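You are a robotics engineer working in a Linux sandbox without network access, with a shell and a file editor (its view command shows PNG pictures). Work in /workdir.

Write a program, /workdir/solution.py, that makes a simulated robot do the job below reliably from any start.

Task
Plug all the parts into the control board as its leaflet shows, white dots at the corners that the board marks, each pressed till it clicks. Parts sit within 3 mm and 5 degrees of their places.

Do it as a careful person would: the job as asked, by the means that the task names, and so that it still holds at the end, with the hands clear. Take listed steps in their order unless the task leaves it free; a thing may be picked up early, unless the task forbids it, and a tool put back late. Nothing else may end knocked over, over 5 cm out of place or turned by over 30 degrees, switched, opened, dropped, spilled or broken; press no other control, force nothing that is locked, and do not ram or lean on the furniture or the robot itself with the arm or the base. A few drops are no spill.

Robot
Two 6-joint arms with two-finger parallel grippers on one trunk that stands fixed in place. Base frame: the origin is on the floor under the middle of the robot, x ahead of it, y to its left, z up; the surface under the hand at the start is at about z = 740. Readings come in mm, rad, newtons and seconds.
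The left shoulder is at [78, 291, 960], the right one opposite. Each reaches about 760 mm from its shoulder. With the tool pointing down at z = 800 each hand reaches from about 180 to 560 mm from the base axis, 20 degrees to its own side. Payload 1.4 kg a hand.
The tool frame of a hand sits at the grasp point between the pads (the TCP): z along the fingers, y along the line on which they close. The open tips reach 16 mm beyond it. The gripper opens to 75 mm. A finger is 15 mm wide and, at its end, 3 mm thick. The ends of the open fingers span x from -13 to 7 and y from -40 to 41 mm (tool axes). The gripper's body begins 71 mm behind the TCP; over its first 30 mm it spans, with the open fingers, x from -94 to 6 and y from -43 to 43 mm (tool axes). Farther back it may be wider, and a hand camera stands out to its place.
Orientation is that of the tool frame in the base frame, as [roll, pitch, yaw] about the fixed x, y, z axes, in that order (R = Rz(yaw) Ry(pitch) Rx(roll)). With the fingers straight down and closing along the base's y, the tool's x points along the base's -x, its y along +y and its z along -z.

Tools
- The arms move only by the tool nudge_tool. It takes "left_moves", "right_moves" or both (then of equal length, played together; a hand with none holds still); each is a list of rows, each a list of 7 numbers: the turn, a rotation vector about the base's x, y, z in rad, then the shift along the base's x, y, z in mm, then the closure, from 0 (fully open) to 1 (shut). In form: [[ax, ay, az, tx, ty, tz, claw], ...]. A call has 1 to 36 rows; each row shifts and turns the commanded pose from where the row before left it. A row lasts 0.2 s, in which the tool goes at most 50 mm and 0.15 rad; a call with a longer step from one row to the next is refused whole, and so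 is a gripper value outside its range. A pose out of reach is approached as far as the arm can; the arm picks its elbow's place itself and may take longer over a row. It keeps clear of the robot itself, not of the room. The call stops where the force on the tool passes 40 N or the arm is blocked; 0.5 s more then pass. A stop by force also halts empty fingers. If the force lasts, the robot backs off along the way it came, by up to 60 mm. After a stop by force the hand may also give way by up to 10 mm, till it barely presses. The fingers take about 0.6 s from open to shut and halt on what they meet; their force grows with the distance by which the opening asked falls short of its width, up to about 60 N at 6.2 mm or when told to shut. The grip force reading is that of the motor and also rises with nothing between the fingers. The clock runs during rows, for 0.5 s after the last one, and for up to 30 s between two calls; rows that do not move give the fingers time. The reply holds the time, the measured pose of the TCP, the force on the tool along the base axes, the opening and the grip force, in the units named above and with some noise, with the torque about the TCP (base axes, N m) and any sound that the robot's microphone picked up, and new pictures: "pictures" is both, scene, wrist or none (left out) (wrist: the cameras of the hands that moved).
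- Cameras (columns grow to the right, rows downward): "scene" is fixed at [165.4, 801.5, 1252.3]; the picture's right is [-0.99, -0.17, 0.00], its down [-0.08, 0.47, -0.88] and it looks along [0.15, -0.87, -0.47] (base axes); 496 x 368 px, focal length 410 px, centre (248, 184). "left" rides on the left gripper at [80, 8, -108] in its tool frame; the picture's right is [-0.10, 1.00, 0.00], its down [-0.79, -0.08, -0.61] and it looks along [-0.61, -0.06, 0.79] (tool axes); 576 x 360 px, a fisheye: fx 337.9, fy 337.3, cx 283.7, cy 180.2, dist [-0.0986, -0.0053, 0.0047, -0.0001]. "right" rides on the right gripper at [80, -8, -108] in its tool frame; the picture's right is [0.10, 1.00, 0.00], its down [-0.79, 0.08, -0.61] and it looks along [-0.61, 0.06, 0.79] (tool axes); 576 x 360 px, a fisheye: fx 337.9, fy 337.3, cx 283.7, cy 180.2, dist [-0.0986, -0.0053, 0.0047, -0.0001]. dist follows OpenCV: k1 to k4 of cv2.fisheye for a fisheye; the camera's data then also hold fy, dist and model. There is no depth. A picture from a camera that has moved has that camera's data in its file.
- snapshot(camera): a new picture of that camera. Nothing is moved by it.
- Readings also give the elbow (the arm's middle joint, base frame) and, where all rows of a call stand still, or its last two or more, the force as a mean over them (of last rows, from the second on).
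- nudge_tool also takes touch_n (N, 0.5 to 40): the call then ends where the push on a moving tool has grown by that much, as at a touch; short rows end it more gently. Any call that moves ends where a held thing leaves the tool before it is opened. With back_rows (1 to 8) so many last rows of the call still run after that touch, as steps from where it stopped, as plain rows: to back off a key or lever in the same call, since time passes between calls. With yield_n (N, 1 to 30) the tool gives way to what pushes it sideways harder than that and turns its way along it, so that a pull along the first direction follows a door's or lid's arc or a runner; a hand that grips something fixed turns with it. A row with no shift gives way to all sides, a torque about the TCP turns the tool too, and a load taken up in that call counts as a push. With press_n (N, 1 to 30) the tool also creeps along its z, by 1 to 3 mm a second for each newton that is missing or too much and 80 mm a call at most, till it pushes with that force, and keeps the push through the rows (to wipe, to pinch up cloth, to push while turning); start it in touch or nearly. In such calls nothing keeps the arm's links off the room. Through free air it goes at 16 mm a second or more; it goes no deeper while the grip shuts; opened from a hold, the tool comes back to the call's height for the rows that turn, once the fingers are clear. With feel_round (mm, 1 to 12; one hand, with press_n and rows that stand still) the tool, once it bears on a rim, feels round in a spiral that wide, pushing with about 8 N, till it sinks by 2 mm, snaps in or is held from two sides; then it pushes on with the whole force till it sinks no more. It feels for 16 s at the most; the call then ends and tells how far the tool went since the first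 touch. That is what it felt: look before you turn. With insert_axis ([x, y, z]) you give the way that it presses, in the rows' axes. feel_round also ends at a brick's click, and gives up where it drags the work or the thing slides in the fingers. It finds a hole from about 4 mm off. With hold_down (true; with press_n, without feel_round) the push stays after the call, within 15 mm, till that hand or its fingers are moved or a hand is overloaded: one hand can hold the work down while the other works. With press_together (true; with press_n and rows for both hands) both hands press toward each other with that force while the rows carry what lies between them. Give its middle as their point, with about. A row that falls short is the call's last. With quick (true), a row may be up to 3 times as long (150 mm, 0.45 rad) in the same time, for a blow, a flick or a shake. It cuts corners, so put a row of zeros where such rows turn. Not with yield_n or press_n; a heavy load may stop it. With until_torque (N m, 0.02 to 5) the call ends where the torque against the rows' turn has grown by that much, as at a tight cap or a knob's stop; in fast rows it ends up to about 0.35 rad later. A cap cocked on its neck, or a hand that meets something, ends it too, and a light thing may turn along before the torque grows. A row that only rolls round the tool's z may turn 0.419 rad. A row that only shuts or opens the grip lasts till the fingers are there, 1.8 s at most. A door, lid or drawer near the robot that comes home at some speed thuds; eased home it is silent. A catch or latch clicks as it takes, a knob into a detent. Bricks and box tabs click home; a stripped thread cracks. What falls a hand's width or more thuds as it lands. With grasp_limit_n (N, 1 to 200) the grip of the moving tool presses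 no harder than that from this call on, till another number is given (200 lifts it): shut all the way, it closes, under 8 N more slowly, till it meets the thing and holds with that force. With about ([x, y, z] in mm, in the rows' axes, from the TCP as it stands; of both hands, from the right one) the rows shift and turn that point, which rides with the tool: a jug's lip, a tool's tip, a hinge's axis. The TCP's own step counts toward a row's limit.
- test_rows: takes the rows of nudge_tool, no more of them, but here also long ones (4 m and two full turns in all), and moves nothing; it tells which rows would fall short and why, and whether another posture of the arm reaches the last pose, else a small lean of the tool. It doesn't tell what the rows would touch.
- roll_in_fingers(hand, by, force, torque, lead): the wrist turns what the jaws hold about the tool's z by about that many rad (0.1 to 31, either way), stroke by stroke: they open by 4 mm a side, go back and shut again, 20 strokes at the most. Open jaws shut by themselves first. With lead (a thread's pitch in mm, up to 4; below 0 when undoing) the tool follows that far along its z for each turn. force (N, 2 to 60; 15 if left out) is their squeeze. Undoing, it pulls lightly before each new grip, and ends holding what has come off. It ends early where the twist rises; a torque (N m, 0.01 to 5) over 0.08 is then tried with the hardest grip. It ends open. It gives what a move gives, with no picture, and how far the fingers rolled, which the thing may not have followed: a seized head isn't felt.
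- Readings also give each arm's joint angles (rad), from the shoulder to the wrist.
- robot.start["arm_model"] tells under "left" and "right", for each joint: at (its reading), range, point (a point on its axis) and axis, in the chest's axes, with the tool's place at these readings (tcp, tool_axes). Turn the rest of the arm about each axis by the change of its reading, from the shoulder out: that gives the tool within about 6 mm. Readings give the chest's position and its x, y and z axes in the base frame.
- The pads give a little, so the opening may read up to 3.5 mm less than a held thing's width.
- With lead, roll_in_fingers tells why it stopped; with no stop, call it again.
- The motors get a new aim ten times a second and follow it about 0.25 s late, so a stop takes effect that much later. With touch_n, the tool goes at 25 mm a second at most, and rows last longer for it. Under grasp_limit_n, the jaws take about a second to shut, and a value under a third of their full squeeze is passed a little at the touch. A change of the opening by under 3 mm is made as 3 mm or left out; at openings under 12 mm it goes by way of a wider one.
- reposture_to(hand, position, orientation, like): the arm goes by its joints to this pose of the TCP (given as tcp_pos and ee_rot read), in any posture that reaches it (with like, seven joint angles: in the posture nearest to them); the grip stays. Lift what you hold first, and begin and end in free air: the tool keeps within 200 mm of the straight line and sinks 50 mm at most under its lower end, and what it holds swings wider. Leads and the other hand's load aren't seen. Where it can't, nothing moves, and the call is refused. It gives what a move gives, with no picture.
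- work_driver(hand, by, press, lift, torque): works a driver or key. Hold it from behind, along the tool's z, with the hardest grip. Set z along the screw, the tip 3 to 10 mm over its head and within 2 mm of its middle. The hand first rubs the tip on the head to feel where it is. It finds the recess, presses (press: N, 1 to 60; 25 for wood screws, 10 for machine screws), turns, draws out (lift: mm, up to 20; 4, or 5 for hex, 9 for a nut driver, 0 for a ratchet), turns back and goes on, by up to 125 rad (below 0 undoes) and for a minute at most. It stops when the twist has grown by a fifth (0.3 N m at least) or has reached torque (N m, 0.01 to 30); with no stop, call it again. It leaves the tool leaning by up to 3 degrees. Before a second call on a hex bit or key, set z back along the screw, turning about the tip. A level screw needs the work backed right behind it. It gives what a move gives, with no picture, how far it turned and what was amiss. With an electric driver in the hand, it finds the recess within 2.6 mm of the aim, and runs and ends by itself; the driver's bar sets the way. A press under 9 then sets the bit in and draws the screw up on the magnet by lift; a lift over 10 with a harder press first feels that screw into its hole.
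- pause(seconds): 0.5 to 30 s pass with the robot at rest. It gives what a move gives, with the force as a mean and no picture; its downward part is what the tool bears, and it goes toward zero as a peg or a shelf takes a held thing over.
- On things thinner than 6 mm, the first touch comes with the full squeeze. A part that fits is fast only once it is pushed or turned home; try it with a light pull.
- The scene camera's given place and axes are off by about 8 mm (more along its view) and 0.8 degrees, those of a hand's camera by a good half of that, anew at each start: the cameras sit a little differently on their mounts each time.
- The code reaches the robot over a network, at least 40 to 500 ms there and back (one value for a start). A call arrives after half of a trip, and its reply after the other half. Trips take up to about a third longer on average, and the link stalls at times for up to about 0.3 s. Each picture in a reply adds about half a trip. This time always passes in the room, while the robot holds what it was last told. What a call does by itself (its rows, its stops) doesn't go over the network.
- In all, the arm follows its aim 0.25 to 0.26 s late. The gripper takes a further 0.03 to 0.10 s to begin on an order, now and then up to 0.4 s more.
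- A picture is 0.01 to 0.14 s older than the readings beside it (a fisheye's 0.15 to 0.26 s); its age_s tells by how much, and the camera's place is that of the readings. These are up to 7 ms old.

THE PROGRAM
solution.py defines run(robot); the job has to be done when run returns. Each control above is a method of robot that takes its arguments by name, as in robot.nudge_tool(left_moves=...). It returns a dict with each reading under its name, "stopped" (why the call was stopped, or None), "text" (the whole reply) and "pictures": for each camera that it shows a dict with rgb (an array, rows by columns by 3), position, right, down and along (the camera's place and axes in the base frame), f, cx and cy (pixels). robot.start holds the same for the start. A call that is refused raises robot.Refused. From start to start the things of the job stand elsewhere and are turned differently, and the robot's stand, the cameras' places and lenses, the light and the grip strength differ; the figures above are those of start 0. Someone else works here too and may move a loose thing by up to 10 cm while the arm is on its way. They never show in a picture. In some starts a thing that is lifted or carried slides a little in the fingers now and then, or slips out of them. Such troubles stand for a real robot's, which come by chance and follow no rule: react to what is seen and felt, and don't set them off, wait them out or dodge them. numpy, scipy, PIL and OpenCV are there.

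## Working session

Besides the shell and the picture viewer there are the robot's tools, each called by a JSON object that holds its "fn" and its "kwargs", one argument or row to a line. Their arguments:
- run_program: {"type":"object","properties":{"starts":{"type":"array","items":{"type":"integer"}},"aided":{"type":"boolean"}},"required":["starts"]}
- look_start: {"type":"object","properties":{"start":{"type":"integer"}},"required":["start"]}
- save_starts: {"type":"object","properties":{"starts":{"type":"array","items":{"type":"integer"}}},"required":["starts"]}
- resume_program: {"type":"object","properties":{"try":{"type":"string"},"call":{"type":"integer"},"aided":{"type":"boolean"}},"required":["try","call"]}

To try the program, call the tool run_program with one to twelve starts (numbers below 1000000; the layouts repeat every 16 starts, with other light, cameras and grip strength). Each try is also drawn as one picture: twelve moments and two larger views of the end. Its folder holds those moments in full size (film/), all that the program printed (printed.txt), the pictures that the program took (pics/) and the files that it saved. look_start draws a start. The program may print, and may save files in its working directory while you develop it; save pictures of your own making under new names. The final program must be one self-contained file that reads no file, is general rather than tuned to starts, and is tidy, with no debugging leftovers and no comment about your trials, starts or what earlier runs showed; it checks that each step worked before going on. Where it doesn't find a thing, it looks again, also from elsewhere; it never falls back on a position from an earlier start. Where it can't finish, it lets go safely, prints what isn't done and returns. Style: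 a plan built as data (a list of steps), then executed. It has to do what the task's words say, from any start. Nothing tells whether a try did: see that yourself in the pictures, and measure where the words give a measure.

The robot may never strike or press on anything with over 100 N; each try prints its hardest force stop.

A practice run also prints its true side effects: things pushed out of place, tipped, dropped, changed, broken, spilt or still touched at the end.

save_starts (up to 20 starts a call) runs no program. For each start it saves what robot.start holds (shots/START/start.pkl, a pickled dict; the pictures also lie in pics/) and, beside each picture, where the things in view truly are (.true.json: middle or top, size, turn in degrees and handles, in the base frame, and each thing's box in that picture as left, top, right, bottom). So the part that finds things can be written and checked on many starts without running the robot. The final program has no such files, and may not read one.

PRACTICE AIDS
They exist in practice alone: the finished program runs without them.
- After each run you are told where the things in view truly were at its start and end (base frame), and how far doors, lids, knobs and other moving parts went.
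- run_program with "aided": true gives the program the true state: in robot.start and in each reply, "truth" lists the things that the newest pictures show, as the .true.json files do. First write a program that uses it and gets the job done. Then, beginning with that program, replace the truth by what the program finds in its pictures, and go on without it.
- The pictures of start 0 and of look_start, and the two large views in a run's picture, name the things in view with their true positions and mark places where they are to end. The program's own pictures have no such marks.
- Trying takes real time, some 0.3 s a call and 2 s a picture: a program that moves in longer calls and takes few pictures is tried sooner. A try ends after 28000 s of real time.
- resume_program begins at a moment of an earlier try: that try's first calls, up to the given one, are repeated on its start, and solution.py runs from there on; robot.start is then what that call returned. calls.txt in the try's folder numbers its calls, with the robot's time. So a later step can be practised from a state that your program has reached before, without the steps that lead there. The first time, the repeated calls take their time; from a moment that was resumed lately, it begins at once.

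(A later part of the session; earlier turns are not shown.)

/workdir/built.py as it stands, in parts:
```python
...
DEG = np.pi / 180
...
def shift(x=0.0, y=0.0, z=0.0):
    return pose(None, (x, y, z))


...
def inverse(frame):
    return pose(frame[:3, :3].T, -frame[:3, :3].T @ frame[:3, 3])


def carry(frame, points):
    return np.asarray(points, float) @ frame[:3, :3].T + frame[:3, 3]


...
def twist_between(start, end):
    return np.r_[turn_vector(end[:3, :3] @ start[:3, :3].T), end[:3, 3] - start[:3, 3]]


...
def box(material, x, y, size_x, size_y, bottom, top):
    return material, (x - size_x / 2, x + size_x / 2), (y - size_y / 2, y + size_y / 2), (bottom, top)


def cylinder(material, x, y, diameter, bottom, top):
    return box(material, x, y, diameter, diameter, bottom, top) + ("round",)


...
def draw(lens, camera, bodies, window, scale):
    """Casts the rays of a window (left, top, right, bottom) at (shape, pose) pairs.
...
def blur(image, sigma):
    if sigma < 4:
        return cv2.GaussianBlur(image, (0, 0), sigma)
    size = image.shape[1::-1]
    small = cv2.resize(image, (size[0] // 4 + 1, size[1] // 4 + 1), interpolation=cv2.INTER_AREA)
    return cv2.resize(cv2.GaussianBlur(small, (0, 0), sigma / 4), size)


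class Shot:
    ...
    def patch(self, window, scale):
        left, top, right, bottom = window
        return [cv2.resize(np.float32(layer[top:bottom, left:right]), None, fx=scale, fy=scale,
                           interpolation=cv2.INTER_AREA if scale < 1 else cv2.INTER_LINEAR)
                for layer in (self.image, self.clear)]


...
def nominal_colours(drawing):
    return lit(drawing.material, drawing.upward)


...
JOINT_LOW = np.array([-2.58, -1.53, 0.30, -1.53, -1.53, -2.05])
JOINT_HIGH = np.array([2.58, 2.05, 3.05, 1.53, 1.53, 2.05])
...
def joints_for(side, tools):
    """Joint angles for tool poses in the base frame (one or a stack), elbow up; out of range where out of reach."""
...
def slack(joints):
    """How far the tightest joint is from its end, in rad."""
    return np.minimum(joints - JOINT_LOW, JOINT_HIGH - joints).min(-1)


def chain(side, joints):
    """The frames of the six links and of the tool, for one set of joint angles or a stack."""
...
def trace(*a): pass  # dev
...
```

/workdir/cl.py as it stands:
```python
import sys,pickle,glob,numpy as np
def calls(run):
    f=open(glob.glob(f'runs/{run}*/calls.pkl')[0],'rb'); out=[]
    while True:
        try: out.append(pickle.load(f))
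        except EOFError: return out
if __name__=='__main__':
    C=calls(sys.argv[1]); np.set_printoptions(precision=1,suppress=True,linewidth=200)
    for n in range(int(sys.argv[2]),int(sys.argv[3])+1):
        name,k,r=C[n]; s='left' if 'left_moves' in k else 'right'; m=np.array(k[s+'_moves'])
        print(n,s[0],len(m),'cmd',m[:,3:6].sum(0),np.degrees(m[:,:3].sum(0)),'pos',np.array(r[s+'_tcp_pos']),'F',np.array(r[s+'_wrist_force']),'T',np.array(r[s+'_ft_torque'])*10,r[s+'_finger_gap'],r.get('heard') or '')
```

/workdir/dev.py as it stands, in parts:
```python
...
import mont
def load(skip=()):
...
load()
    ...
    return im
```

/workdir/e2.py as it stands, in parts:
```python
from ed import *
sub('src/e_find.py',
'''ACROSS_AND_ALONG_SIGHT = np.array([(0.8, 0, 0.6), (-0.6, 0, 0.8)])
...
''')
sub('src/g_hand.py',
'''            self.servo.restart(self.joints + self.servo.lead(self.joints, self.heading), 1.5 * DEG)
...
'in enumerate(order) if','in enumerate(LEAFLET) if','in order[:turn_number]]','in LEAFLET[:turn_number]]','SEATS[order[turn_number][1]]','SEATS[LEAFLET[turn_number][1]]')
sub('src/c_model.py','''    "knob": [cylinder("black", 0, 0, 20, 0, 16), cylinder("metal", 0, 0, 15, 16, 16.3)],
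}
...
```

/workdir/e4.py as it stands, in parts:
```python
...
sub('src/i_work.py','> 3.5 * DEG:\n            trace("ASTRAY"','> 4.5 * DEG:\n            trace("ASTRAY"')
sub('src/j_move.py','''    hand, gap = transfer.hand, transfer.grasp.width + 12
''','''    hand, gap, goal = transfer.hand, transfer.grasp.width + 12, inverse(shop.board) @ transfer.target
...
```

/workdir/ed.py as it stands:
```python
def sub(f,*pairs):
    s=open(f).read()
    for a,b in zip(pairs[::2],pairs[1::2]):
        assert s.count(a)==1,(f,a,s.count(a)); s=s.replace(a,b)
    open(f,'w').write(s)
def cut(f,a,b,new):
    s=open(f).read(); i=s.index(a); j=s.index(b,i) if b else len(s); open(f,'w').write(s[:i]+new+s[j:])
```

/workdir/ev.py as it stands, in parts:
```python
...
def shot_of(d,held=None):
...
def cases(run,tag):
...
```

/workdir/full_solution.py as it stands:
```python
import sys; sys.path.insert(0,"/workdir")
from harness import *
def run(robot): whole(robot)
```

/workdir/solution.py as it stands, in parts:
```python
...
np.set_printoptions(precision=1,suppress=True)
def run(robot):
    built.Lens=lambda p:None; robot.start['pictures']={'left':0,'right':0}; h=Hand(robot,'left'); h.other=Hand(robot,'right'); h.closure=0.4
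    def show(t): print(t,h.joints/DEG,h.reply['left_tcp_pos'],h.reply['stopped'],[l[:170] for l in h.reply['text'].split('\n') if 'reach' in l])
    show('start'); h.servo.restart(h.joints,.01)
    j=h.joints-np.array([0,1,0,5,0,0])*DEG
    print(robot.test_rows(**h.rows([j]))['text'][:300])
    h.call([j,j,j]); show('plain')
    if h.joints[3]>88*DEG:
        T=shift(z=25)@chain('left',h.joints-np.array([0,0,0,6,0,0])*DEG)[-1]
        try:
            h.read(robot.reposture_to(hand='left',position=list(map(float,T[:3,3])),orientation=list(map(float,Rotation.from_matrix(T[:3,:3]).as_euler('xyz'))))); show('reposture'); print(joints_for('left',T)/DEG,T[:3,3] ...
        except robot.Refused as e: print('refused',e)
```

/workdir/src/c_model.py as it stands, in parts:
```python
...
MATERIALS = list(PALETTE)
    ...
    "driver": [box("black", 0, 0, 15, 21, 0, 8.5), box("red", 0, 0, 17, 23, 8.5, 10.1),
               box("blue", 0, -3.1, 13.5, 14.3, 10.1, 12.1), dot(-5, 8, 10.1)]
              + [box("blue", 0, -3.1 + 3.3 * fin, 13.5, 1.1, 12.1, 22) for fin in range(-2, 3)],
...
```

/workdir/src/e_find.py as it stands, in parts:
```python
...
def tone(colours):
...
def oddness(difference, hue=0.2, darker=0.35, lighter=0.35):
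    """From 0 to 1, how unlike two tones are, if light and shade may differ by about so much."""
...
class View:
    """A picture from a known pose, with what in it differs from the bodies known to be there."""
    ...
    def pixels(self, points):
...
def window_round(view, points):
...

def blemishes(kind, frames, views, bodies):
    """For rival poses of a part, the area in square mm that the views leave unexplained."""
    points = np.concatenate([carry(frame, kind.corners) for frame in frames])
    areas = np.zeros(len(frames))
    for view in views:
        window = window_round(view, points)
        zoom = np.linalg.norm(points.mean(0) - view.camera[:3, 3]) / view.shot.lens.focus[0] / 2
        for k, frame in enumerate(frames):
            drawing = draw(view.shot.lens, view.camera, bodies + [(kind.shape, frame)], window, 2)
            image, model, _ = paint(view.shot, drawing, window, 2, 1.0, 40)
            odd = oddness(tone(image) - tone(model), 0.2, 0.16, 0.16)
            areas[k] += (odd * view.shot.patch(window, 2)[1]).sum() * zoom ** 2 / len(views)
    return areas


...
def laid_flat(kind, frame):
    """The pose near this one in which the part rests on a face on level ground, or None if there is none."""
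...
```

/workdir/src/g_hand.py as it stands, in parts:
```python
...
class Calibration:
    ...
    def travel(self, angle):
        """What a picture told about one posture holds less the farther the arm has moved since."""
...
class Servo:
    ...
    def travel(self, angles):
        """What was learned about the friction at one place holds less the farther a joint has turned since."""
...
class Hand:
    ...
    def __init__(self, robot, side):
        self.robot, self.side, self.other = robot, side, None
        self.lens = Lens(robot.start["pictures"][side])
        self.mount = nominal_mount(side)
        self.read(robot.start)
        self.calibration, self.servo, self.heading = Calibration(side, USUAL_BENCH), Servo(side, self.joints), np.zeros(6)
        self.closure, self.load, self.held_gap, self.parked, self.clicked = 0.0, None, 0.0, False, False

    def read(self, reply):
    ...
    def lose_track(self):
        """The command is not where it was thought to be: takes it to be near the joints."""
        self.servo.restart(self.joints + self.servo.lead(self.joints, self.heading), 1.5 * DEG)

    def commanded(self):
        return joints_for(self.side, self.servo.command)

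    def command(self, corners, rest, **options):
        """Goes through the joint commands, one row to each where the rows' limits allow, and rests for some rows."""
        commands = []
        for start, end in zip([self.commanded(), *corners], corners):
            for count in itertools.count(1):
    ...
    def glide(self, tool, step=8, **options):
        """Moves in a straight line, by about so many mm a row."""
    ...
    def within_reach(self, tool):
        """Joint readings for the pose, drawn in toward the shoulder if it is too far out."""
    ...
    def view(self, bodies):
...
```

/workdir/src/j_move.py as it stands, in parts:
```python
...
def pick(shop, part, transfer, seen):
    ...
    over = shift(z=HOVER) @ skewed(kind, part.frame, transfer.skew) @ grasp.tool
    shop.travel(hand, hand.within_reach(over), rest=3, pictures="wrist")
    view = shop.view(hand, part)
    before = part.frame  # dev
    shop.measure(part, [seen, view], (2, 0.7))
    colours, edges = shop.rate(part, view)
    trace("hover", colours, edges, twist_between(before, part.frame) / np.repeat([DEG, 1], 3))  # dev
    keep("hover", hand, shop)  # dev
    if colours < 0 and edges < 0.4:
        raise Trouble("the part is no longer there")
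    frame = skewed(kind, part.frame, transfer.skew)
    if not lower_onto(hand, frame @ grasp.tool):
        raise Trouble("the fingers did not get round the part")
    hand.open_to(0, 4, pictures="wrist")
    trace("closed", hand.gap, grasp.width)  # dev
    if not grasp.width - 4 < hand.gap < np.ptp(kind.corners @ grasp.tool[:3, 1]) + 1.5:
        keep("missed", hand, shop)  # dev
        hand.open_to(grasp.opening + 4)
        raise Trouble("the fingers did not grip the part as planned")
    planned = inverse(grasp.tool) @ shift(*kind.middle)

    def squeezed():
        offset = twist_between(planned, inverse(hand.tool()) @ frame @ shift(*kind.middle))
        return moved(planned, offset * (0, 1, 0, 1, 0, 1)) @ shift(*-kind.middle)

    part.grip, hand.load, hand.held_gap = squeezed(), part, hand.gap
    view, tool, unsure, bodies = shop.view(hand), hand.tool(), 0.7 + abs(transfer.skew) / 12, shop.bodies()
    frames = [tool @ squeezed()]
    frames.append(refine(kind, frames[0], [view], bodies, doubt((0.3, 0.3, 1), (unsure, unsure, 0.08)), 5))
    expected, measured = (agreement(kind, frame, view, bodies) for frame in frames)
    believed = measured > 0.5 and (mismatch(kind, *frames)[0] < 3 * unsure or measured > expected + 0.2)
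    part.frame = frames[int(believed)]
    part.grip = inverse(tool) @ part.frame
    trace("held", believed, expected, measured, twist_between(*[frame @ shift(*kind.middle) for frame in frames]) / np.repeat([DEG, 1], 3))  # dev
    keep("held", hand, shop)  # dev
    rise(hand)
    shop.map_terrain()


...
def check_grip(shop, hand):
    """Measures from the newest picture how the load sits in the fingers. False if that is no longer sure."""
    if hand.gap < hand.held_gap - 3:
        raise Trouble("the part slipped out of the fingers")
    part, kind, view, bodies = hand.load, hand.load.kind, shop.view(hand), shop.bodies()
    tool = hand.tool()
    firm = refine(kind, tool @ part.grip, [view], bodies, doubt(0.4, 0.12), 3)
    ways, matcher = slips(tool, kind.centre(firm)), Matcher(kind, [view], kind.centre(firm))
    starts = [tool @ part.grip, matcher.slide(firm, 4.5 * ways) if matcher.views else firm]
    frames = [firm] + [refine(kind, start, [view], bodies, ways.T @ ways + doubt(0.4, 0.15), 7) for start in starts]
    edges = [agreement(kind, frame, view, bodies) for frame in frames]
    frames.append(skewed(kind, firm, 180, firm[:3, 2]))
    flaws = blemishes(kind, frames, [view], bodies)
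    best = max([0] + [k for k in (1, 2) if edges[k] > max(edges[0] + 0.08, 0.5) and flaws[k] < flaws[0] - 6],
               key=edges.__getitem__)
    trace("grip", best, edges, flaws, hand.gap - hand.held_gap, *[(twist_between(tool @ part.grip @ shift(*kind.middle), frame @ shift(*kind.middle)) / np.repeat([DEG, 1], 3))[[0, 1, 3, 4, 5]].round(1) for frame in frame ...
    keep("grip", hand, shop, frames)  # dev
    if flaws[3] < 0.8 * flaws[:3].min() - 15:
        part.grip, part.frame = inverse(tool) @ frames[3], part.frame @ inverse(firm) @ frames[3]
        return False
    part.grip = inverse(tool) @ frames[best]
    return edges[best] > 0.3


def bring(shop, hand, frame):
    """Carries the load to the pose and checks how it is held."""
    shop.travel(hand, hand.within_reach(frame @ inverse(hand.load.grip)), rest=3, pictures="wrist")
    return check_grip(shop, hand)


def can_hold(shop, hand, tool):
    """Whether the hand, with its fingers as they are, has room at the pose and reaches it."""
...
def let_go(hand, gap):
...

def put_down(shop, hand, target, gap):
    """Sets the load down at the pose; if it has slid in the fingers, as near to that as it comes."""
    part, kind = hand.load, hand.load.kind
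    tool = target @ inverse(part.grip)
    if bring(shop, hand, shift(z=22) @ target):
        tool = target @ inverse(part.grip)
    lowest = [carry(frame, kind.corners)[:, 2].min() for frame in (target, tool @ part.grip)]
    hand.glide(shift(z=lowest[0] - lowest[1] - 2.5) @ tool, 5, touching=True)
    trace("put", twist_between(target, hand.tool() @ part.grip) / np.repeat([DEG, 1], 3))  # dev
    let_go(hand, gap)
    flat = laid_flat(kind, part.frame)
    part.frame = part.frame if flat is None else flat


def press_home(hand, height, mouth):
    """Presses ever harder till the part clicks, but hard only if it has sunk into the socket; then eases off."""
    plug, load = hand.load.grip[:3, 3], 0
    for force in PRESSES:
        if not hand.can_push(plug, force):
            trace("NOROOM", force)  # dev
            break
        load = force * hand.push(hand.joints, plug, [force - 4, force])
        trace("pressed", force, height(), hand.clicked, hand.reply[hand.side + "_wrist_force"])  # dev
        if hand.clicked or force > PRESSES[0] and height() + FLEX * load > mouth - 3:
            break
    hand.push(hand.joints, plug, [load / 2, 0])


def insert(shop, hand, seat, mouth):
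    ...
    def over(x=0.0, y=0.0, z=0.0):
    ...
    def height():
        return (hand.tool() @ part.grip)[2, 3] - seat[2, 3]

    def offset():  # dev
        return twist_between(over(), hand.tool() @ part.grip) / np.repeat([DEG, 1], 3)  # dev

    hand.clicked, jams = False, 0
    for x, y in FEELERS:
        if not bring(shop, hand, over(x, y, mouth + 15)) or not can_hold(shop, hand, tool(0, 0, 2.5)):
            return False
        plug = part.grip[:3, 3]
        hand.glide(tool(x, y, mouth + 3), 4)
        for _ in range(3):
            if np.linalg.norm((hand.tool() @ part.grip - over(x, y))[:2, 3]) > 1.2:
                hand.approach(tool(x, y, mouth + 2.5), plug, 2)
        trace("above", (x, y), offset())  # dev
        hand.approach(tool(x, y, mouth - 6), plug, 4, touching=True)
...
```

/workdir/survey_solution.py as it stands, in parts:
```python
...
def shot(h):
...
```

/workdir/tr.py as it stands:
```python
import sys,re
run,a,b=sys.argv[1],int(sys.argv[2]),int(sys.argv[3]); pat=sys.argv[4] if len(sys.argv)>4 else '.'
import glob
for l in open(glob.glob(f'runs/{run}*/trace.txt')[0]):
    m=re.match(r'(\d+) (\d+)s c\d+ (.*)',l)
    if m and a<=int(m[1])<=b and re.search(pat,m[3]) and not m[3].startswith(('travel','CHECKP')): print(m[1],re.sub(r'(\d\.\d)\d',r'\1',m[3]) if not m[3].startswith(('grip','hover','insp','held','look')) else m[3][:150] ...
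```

View /workdir/v/a.png

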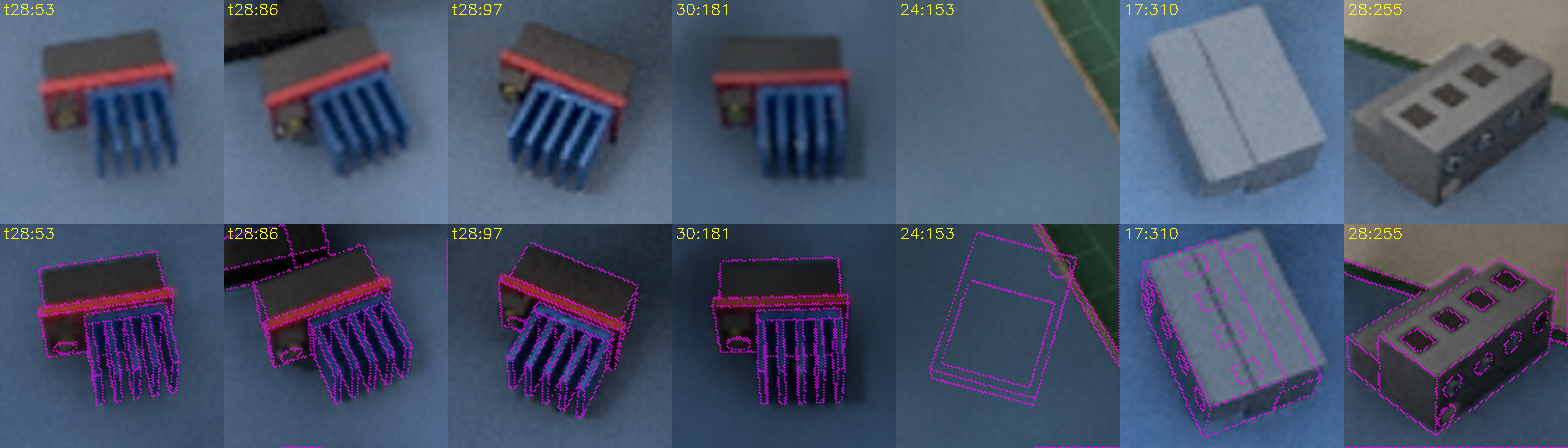

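{"fn": "resume_program", "kwargs": {
  "try": "023_start16",
  "call": 597
}}

```text
start 16: the program crashed; ended at 1466 s after 2 calls; force stops 0; side effects: drive board is still touched; picture: runs/025_start16/film.png
truly, at the start (base frame, mm): processor module middle [542.0, -42.0, 758.0], turned -153.0 degrees; regulator module middle [432.0, 302.0, 757.0], turned 69.0 degrees; receiver module middle [552.0, 13.0, 758.0], turned 73.0 degrees; motor driver middle [213.0, 316.0, 751.0], turned -63.0 degrees; motor driver middle [529.0, 158.0, 756.0], turned 105.0 degrees; plug-in relay middle [539.0, 91.0, 756.0], turned -37.0 degrees; plug-in relay middle [562.0, 185.0, 756.0], turned 86.0 degrees; green blade fuse middle [401.0, -216.0, 752.0], turned 18.0 degrees; orange blade fuse middle [520.0, -98.0, 752.0], turned -84.0 degrees; red blade fuse middle [484.0, -124.0, 752.0], turned 82.0 degrees; two-way terminal block middle [354.0, -209.0, 755.0], turned 10.0 degrees; two-way terminal block middle [510.0, -253.0, 755.0], turned 164.0 degrees; three-way terminal block middle [288.0, -9.0, 755.0], turned -9.0 degrees; four-way terminal block middle [553.0, -90.0, 755.0], turned -54.0 degrees; speed knob middle [225.0, 193.0, 752.0], turned -56.0 degrees; folded club t-shirt middle [380.0, -418.0, 771.0], turned -89.0 degrees
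truly, at the end (base frame, mm): processor module middle [371.0, -6.0, 775.0], turned -89.0 degrees; regulator module middle [419.0, -26.0, 775.0], turned -90.0 degrees; receiver module middle [419.0, -60.0, 776.0], turned -91.0 degrees; motor driver middle [419.0, 10.0, 777.0], turned -90.0 degrees; motor driver middle [419.0, 46.0, 777.0], turned -89.0 degrees; plug-in relay middle [419.0, 118.0, 781.0], turned 90.0 degrees; plug-in relay middle [419.0, 82.0, 781.0], turned -90.0 degrees; green blade fuse middle [401.0, -217.0, 752.0], turned 18.0 degrees; orange blade fuse middle [520.0, -98.0, 752.0], turned -84.0 degrees; red blade fuse middle [484.0, -124.0, 752.0], turned 82.0 degrees; two-way terminal block middle [510.0, -253.0, 755.0], turned 164.0 degrees; four-way terminal block middle [279.0, 170.0, 756.0], turned 162.0 degrees; speed knob middle [224.0, 193.0, 752.0], turned -55.0 degrees; blue project board middle [405.0, 30.0, 749.0], turned -90.0 degrees; control board middle [415.0, 30.0, 768.0], turned -90.0 degrees; folded club t-shirt middle [380.0, -418.0, 771.0], turned -89.0 degrees
start [-54.9  68.1  74.3  90.8  27.7  22.4] [288.7, 134.8, 805.5] None []
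left hand would fall short: row 1 (row 1: joint 4 at its end (1 is at the shoulder); short by 17.0 mm and 0.105 rad; no clear posture reaches the last pose from here; it does with the tool turned by [0.0, -0.157, -0.209] rad about the base axes)
Traceback (most recent call last):
  File "solution.py", line 10, in run
    h.call([j,j,j]); show('plain')
    ~~~~~~^^^^^^^^^
  File "/workdir/built.py", line 1190, in call
    trace("CLIPPED")  # dev
    ~~~~~^^^^^^^^^^^
  File "/workdir/harness.py", line 22, in trace
    def trace(*a): R.f.write(f'{R.n} {R.t:.0f}s c{time.process_time():.0f} '+' '.join(map(fmt,a))+'\n'); R.f.flush()
                   ^^^
AttributeError: 'NoneType' object has no attribute 'f'
```

```bash
cd /workdir; sed -i "s/^def run(robot):/def run(robot):\n    built.trace=lambda *a:None/" solution.py; grep -h "inspect driver" runs/023_start{28,29,30}/trace.txt | awk '{printf "%s ", $1}'; python3 sh2.py inspect 023_start28:61 023_start28:62 023_start28:63 023_start28:64 023_start28:106 023_start28:107 023_start28:108 023_start29:62 023_start29:63 023_start29:64 023_start29:65 023_start30:191 023_start30:190 023_start30:192
```

```text
53 62 71 86 97 109 42 53 62 82 91 101 163 172 181 190 214 224 233 253 263 264 265 278 
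```

{"fn": "resume_program", "kwargs": {
  "try": "023_start16",
  "call": 597
}}

```text
start 16: the program ran to its end; ended at 1466 s after 3 calls; force stops 0; side effects: none; picture: runs/026_start16/film.png
truly, at the start (base frame, mm): processor module middle [542.0, -42.0, 758.0], turned -153.0 degrees; regulator module middle [432.0, 302.0, 757.0], turned 69.0 degrees; receiver module middle [552.0, 13.0, 758.0], turned 73.0 degrees; motor driver middle [213.0, 316.0, 751.0], turned -63.0 degrees; motor driver middle [529.0, 158.0, 756.0], turned 105.0 degrees; plug-in relay middle [539.0, 91.0, 756.0], turned -37.0 degrees; plug-in relay middle [562.0, 185.0, 756.0], turned 86.0 degrees; green blade fuse middle [401.0, -216.0, 752.0], turned 18.0 degrees; orange blade fuse middle [520.0, -98.0, 752.0], turned -84.0 degrees; red blade fuse middle [484.0, -124.0, 752.0], turned 82.0 degrees; two-way terminal block middle [354.0, -209.0, 755.0], turned 10.0 degrees; two-way terminal block middle [510.0, -253.0, 755.0], turned 164.0 degrees; three-way terminal block middle [288.0, -9.0, 755.0], turned -9.0 degrees; four-way terminal block middle [553.0, -90.0, 755.0], turned -54.0 degrees; speed knob middle [225.0, 193.0, 752.0], turned -56.0 degrees; folded club t-shirt middle [380.0, -418.0, 771.0], turned -89.0 degrees
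truly, at the end (base frame, mm): processor module middle [371.0, -6.0, 775.0], turned -89.0 degrees; regulator module middle [419.0, -26.0, 775.0], turned -90.0 degrees; receiver module middle [419.0, -60.0, 776.0], turned -91.0 degrees; motor driver middle [419.0, 10.0, 777.0], turned -90.0 degrees; motor driver middle [419.0, 46.0, 777.0], turned -89.0 degrees; plug-in relay middle [419.0, 118.0, 781.0], turned 90.0 degrees; plug-in relay middle [419.0, 82.0, 781.0], turned -90.0 degrees; green blade fuse middle [401.0, -217.0, 752.0], turned 18.0 degrees; orange blade fuse middle [520.0, -98.0, 752.0], turned -84.0 degrees; red blade fuse middle [484.0, -124.0, 752.0], turned 82.0 degrees; two-way terminal block middle [510.0, -253.0, 755.0], turned 164.0 degrees; four-way terminal block middle [279.0, 170.0, 756.0], turned 162.0 degrees; speed knob middle [224.0, 193.0, 752.0], turned -55.0 degrees; blue project board middle [405.0, 30.0, 749.0], turned -90.0 degrees; control board middle [415.0, 30.0, 768.0], turned -90.0 degrees; folded club t-shirt middle [380.0, -418.0, 771.0], turned -89.0 degrees
start [-54.9  68.1  74.3  90.8  27.7  22.4] [288.7, 134.8, 805.5] None []
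left hand would fall short: row 1 (row 1: joint 4 at its end (1 is at the shoulder); short by 17.0 mm and 0.105 rad; no clear posture reaches the last pose from here; it does with the tool turned by [0.0, -0.157, -0.209] rad about the base axes)
plain [-54.9  68.   74.4  90.6  27.8  22.5] [289.2, 134.7, 805.4] None ['left hand out of reach, approached as far as the arm can: row 1 (row 1: joint 4 at its end (1 is at the shoulder); short by 17.0 mm and 0.105 rad)']
reposture [-54.8  65.7  74.9  88.5  27.8  22.6] [293.9, 128.7, 808.3] None []
[-54.9  64.3  75.5  87.2  27.8  22.5] [295.6 125.6 810.6]
```

```bash
cd /workdir; cp full_solution.py solution.py; python3 sh2.py inspect 023_start28:62 023_start28:71 023_start28:109 023_start29:62 023_start29:101 023_start30:190 023_start30:233
```

```text
(no output)
```

View /workdir/v/a.png

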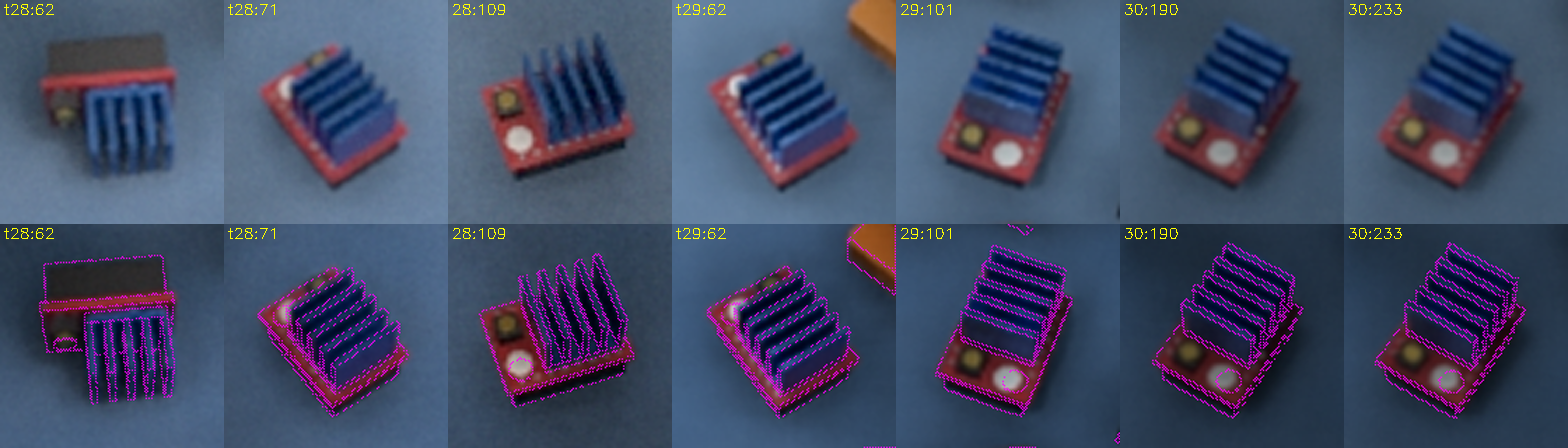

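```bash
cd /workdir; cat > pd.py <<'E'
import sys,glob,collections
for run in sys.argv[1:]:
  tot=collections.Counter(); tr=collections.Counter()
  for f in sorted(glob.glob(f'runs/{run}*/trace.txt')):
    plan=put=None
    for l in open(f):
        w=l.replace('[',' ').replace(']',' ').split()
        if len(w)<4: continue
        t=w[3]; k=1 if len(w)>5 and w[5] in('fuse','terminal') else 0
        if t=='PLAN': plan=(w[4+k][:4],w[8+k],round(float(w[9+k])),round(float(w[10+k]))); put=None; fin=w[6+k]=='True'; tot['plans']+=1
        if t=='put': put=w[4:10]
        if t=='held': held=w[4:7]
        if t=='grip': g=w[4]
        if t=='inspect' and put and not fin:
            key=(plan[0],'turn' if abs(plan[2]-plan[3])>40 else 'same'); tot[key]+=1
            if float(w[8+k])>20: print(f[9:17],w[0],plan,'held',*held,'g',g,'put',*put,'->',*w[5+k:10+k])
            put=None
        if t in('TROUBLE','TROUBLE2','CLIPPED','ASTRAY','SEARCH','NOROOM','ATTEMPT','CRASH'): tr[' '.join([t]+w[4:11]) if 'TROU' in t else t]+=1
  print(dict(tot)); print(dict(tr))
E
python3 pd.py 023_start2 023_start3; python3 fp.py 023
```

```text
start28/ 314 ('term', 'y', 50, -40) held True 0.72 0.73 g 0 put 0.42 0.37 -0.24 -0.89 0.50 0.19 -> 0.77 0.87 19.53 89.99 True
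{'plans': 72, ('driv', 'same'): 4, ('driv', 'turn'): 4, ('regu', 'same'): 1, ('rela', 'same'): 4, ('rela', 'turn'): 3, ('term', 'turn'): 8, ('term', 'same'): 6, ('fuse', 'same'): 5, ('fuse', 'turn'): 6}
{'TROUBLE the part did not click home': 1}
start30/ 263 ('driv', 'x', 31, 0) held True 0.50 0.67 g 1 put -0.17 0.02 -0.18 0.95 -1.83 -0.56 -> 0.64 0.70 13.79 172.51 False
{'plans': 76, ('driv', 'same'): 6, ('driv', 'turn'): 4, ('regu', 'same'): 1, ('regu', 'turn'): 1, ('rela', 'same'): 3, ('term', 'same'): 6, ('term', 'turn'): 8, ('fuse', 'same'): 7, ('rece', 'same'): 1, ('fuse', 'turn'): 3}
{'TROUBLE the fingers did not get round the': 3, 'TROUBLE the part did not click home': 1, 'TROUBLE the part slipped out of the fingers': 1, 'SEARCH': 3, 'TROUBLE the fingers did not grip the part': 1}
start16/  21 pro r x p21 sk0 at(129,-67,18) h0.01,0.05 (-1.89,-1.45,-4.13) (0.96,-0.45,0.34) gap 0.00/19.00 
start16/ 191 rec r x p0 sk0 at(-127,-99,10) h0.39,0.28 (1.37,-1.25,-0.40) (0.24,-1.01,-0.60) gap 19.50/30.00 
start30/  21 pro r x p-15 sk0 at(110,20,9) h0.32,0.83 (-4.43,-6.60,7.69) 
start30/ 464 orat r x p-5 sk0 at(-142,253,11) h0.58,0.85 (-0.48,-0.76,-1.37) (-0.21,1.77,3.41) (2.02,-4.86,-4.53) 
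start31/ 175 rel r y p-35 sk0 at(-140,-261,11) h0.25,0.84 (4.05,-0.54,-1.06) (3.51,-0.41,-1.58) (3.51,-0.13,-1.58) 
start31/ 479 gref l z p-18 sk-40 at(-192,-37,-1) h0.40,0.84 (0.79,0.25,0.04) gap 38.40/30.05 
```

```bash
cd /workdir; python3 tr.py 023_start30 240 280 "PLAN|inspect|held|grip|TROU|SEARCH|found|put|closed|after" | cut -c1-210;  python3 tr.py 023_start16 178 197 "PLAN|inspect|held|hover|TROU|SEARCH|found|put|closed" | cut -c1-150; python3 tr.py 023_start30 20 25 "PLAN|hover|down|miss" | cut -c1-150; python3 cl.py 023_start30 22 24
```

```text
247 after [-0.0 0.2 -0.4 -0.5 -0.6 0.0]
249 SEARCH driver 1
252 found driver [0.3 [-21.4 27.1 26.6] [-0.0 -0.8 -0.5]]
253 inspect driver 0.21 0.84 [1.21 6.26] False
253 PLAN driver right False 7.6 x 31.3 -0.0 0 [0.0 -16.0 3.5] [-22.5 27.6 26.5]
257 closed 15.8 17.0
257 held True 0.50 0.67 [-0.06 -0.00 0.28 -0.05 1.48 0.05]
259 grip 1 [0.58 0.77 0.76] [161.14 152.05 155.35 202.95] 0.00 [0.00 -0.00 0.20 -0.10 0.10] [-3.70 -3.70 0.30 -0.20 1.40] [-3.90 -4.00 0.90 -0.70 0.30]
260 put [-0.1 0.0 -0.1 0.9 -1.8 -0.5]
263 inspect driver 0.64 0.70 [13.79 172.51] False
264 inspect driver 0.24 0.83 [6.69 172.10] False
265 inspect driver 0.41 0.84 [0.23 0.49] False
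265 PLAN driver left False 6.6 x 32.1 -0.0 0 [0.0 -7.0 3.5] [-119.2 -25.9 10.1]
271 closed 15.8 17.0
271 held False 0.37 0.37 [0.00 0.01 -0.10 0.06 0.06 0.00]
273 grip 2 [0.53 0.62 0.63] [164.46 155.30 155.70 217.64] 0.00 [0.00 0.00 0.20 0.20 0.20] [2.30 -1.40 0.00 -0.10 1.60] [2.70 -1.70 0.30 0.30 1.00]
274 put [-0.2 -0.3 -0.1 0.7 -2.3 1.9]
278 inspect driver 0.56 0.86 [2.50 0.50] True
278 PLAN driver right True 3.1 x 50.0 -40.0 0 [0.0 -7.8 27.3] [-143.8 136.3 11.5]
179 inspect receiver 0.42 0.88 [0.96 1.10] True
179 PLAN receiver left False 4.0 y 30.0 30.0 0 [3.7 0.0 19.5] [137.3 -17.3 10.1]
180 hover 0.31 0.82 [-0.00 -0.01 -0.57 -0.06 0.36 0.04]
183 closed 19.1 20.0
183 held True 0.77 0.83 [-0.18 -0.70 -0.46 0.56 -0.68 0.09]
186 put [-0.1 -0.0 0.0 1.4 -0.3 0.0]
191 inspect receiver 0.46 0.91 [3.26 0.83] True
191 PLAN receiver right True 0.7 x 0.0 -0.0 0 [0.0 -3.0 18.6] [-126.5 -98.7 10.1]
192 hover 0.39 0.28 [-0.00 -0.00 0.12 0.00 0.06 0.02]
195 closed 19.5 30.0
196 TROUBLE the fingers did not grip the part as planned
20 miss r False 2 [-0.7 0.1 0.0 -0.3 0.7 -0.3] [-32.5 -55.4 27.5 -37.1 -13.5 78.0]
21 miss r False 3 [0.1 0.0 0.4 -0.3 -0.1 0.1] [40.5 115.4 -96.5 27.5 10.8 -9.4]
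21 PLAN processor right True 2.6 x -15.0 -15.0 0 [0.0 -1.6 27.0] [110.4 19.5 9.4]
22 miss r False 3 [-0.0 -0.2 -0.4 0.3 -0.2 -0.3] [-9.5 4.7 -5.1 16.5 12.7 110.4]
22 hover 0.32 0.83 [0.00 0.01 0.47 -0.33 -0.17 0.04]
23 miss r False 2 [0.0 0.2 1.5 -0.2 0.0 0.1] [0.2 3.7 1.7 -4.9 0.3 0.2]
23 down [-4.4 -6.6 7.6]
24 miss r True 0 [-0.0 -0.2 -0.0 -0.1 -0.0 0.0] [-0.0 -2.8 -2.5 5.4 0.0 -0.0]
25 miss r False 3 [-0.1 -0.2 2.3 -1.5 0.1 -0.0] [3.0 4.8 -14.0 11.0 -14.7 2.2]
25 PLAN processor right True 3.3 y 20.0 20.0 0 [-3.1 0.0 26.8] [107.3 18.8 9.4]
22 r 25 cmd [ 4.9 -9.5  6.9] [  27.6   51.5 -110.7] pos [ 579.7 -107.2  826. ] F [-5.8 -0.4 -0.9] T [-0.4 -0.6  0.1] 28.4 
23 r 9 cmd [ -5.1   3.3 -46.2] [0.1 1.  0.3] pos [ 572.5 -105.4  777.6] F [-3.9 -1.1  0.2] T [-0.4 -0.3 -0.3] 28.4 
24 r 6 cmd [ 7.2 -1.1 67.7] [-0.1 -3.1  0.2] pos [ 574.5 -106.1  815.3] F [-0.2  0.4 -1.8] T [-0.3 -0.6  0.1] 28.4 
```

```bash
cd /workdir; grep -h " hover " runs/023*/trace.txt runs/020*/trace.txt | awk '{if ($6<0.55) printf "(%s %s) ", $5,$6}'; echo; cat > e5.py <<'E'
from ed import *
sub('src/c_model.py','''box("blue", 0, -3.1, 13.5, 14.3, 10.1, 12.1), dot(-5, 8, 10.1)]''','''box("blue", 0, -3.1, 13.5, 14.3, 10.1, 12.1), box("black", 3.6, 8, 5, 5, 10.1, 13.6),
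               cylinder("wood", 3.6, 8, 2.8, 13.6, 13.9), dot(-4.6, 8, 10.1)]''')
sub('src/e_find.py','''def blemishes(kind, frames, views, bodies):
    """For rival poses of a part, the area in square mm that the views leave unexplained."""
''','''def missing_dot(drawing, body, image, clear):
    """From 0 to 1, how plainly the picture lacks the white dot that the drawing shows on a body."""
    dot = ((drawing.body == body) & (drawing.material == MATERIALS.index("white")))[drawing.face] & (clear > 0.99)
    if dot.sum() < 40:
        return 0.0
    near, between, far = (cv2.dilate(np.uint8(dot), np.ones((size, size))) > 0 for size in (3, 7, 11))
    shown, seen = (np.percentile(white[near], 80) - np.median(white[far & ~between])
                   for white in tone(np.min([blur(nominal_colours(drawing)[drawing.face], 2), image], -1)))
    return np.interp(shown, (0.15, 0.35), (0, 1)) * np.interp(seen, (0.03, 0.15), (1, 0))


def blemishes(kind, frames, views, bodies):
    """For rival poses of a part, the area in square mm that the views leave unexplained; a missing dot adds to it."""
''',
'''            odd = oddness(tone(image) - tone(model), 0.2, 0.16, 0.16)
            areas[k] += (odd * view.shot.patch(window, 2)[1]).sum() * zoom ** 2 / len(views)
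''','''            odd, clear = oddness(tone(image) - tone(model), 0.2, 0.16, 0.16), view.shot.patch(window, 2)[1]
            areas[k] += ((odd * clear).sum() * zoom ** 2 + 50 * missing_dot(drawing, len(bodies), image, clear)) / len(views)
''')
sub('src/g_hand.py','''takes it to be near the joints."""
''','''takes it to be near the joints.

        Rows do not move an arm that was pushed past a joint's end, so such an arm is first lifted back into range.
        """
        if slack(self.joints) < -0.02:
            joints = joints_for(self.side, shift(z=40) @ chain(self.side, self.joints)[-1])
            tool = chain(self.side, np.clip(joints, JOINT_LOW + 0.06, JOINT_HIGH - 0.06))[-1]
            self.read(self.robot.reposture_to(hand=self.side, position=tool[:3, 3].tolist(),
                                              orientation=Rotation.from_matrix(tool[:3, :3]).as_euler("xyz").tolist()))
''')
sub('src/j_move.py','    if colours < 0 and edges < 0.4:','    if edges < (0.33 if colours > 0 else 0.45):')
cut('src/j_move.py','def put_down','def press_home','''def put_down(shop, hand, target, gap):
    """Sets the load down at the pose; if it has slid far in the fingers, as near to that as the hand can come."""
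    part, kind = hand.load, hand.load.kind
    tool = target @ inverse(hand.first_grip)
    shop.travel(hand, hand.within_reach(shift(z=24) @ tool), rest=3, pictures="wrist")
    if check_grip(shop, hand) and can_hold(shop, hand, shift(z=1.5) @ target @ inverse(part.grip)):
        tool = target @ inverse(part.grip)
    lowest = [carry(frame, kind.corners)[:, 2].min() for frame in (target, tool @ part.grip)]
    hand.glide(shift(z=max(lowest[0] - lowest[1], -3) - 2.5) @ tool, 5, touching=True)
    trace("put", twist_between(target, hand.tool() @ part.grip) / np.repeat([DEG, 1], 3))  # dev
    let_go(hand, gap)
    flat = laid_flat(kind, part.frame)
    part.frame = part.frame if flat is None else flat


''')
sub('src/j_move.py','''    part.grip = inverse(tool) @ part.frame
    trace("held"''','''    part.grip = hand.first_grip = inverse(tool) @ part.frame
    trace("held"''',
'''    part.grip, hand.load, hand.held_gap = squeezed(), part, hand.gap
''','''    part.grip = hand.first_grip = squeezed()
    hand.load, hand.held_gap = part, hand.gap
''',
'''        part.grip, part.frame = inverse(tool) @ frames[3], part.frame @ inverse(firm) @ frames[3]
        return False
''','''        flip = inverse(firm) @ frames[3]
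        part.grip, part.frame, hand.first_grip = part.grip @ flip, part.frame @ flip, hand.first_grip @ flip
        return False
''',
'''def bring(shop, hand, frame):
    """Carries the load to the pose and checks how it is held."""
    shop.travel(hand, hand.within_reach(frame @ inverse(hand.load.grip)), rest=3, pictures="wrist")
''','''def bring(shop, hand, tool):
    """Carries the load till the hand has that pose, and checks how it is held."""
    shop.travel(hand, hand.within_reach(tool), rest=3, pictures="wrist")
''',
'''    shop.travel(hand, hand.within_reach(shift(z=24) @ tool), rest=3, pictures="wrist")
    if check_grip(shop, hand) and''','''    if bring(shop, hand, shift(z=24) @ tool) and''',
'bring(shop, hand, over(x, y, mouth + 15))','bring(shop, hand, tool(x, y, mouth + 15))')
sub('src/g_hand.py','''        self.closure, self.load, self.held_gap, self.parked, self.clicked = 0.0, None, 0.0, False, False
''','''        self.closure, self.parked, self.clicked = 0.0, False, False
        self.load, self.first_grip, self.held_gap = None, None, 0.0
''')
E
python3 e5.py && python3 dev.py; cat > t24.py <<'E'
from ev import *
import sys
out=[]
for run in sys.argv[1:]:
  for tag in('inspect','grip'):
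    for n,kind,frame,bodies,d in cases(run,tag):
        if len(kind.turns)>1: continue
        v=NS(shot=shot_of(d),camera=d['cam']); v.pixels=lambda p:View.pixels(v,p)
        w=window_round(v,carry(frame,kind.corners)); im,cl=v.shot.patch(w,2)
        m=missing_dot(draw(v.shot.lens,v.camera,bodies+[(kind.shape,frame)],w,2),len(bodies),blur(im,1),cl)
        if m>.2: out.append(f'{run[-2:]}:{n}{tag[0]} {kind.name[:4]} {m:.1f}')
print(', '.join(out))
E
python3 t24.py 023_start16 023_start28 023_start29 023_start30 023_start31 020_start17 020_start23 020_start24
```

```text
(0.01 0.05) (0.39 0.28) (0.43 0.40) (0.45 0.51) (0.15 0.48) (0.40 0.52) (0.23 0.44) (0.32 0.36) (0.30 0.53) (-0.45 0.20) (-0.66 0.03) (-0.52 0.08) (-0.56 0.19) (0.49 0.48) 
16:200i rece 0.4, 16:330i grey 0.2, 16:340i grey 0.8, 16:461i grey 1.0, 16:586i grey 1.0, 16:336g grey 1.0, 16:595g grey 0.9, 30:181i driv 0.9, 17:310i grey 1.0, 23:90i driv 0.3, 23:157g rece 1.0, 23:344g gree 1.0, 23:357g gree 0.5, 24:392g gree 1.0, 24:394g gree 1.0
```

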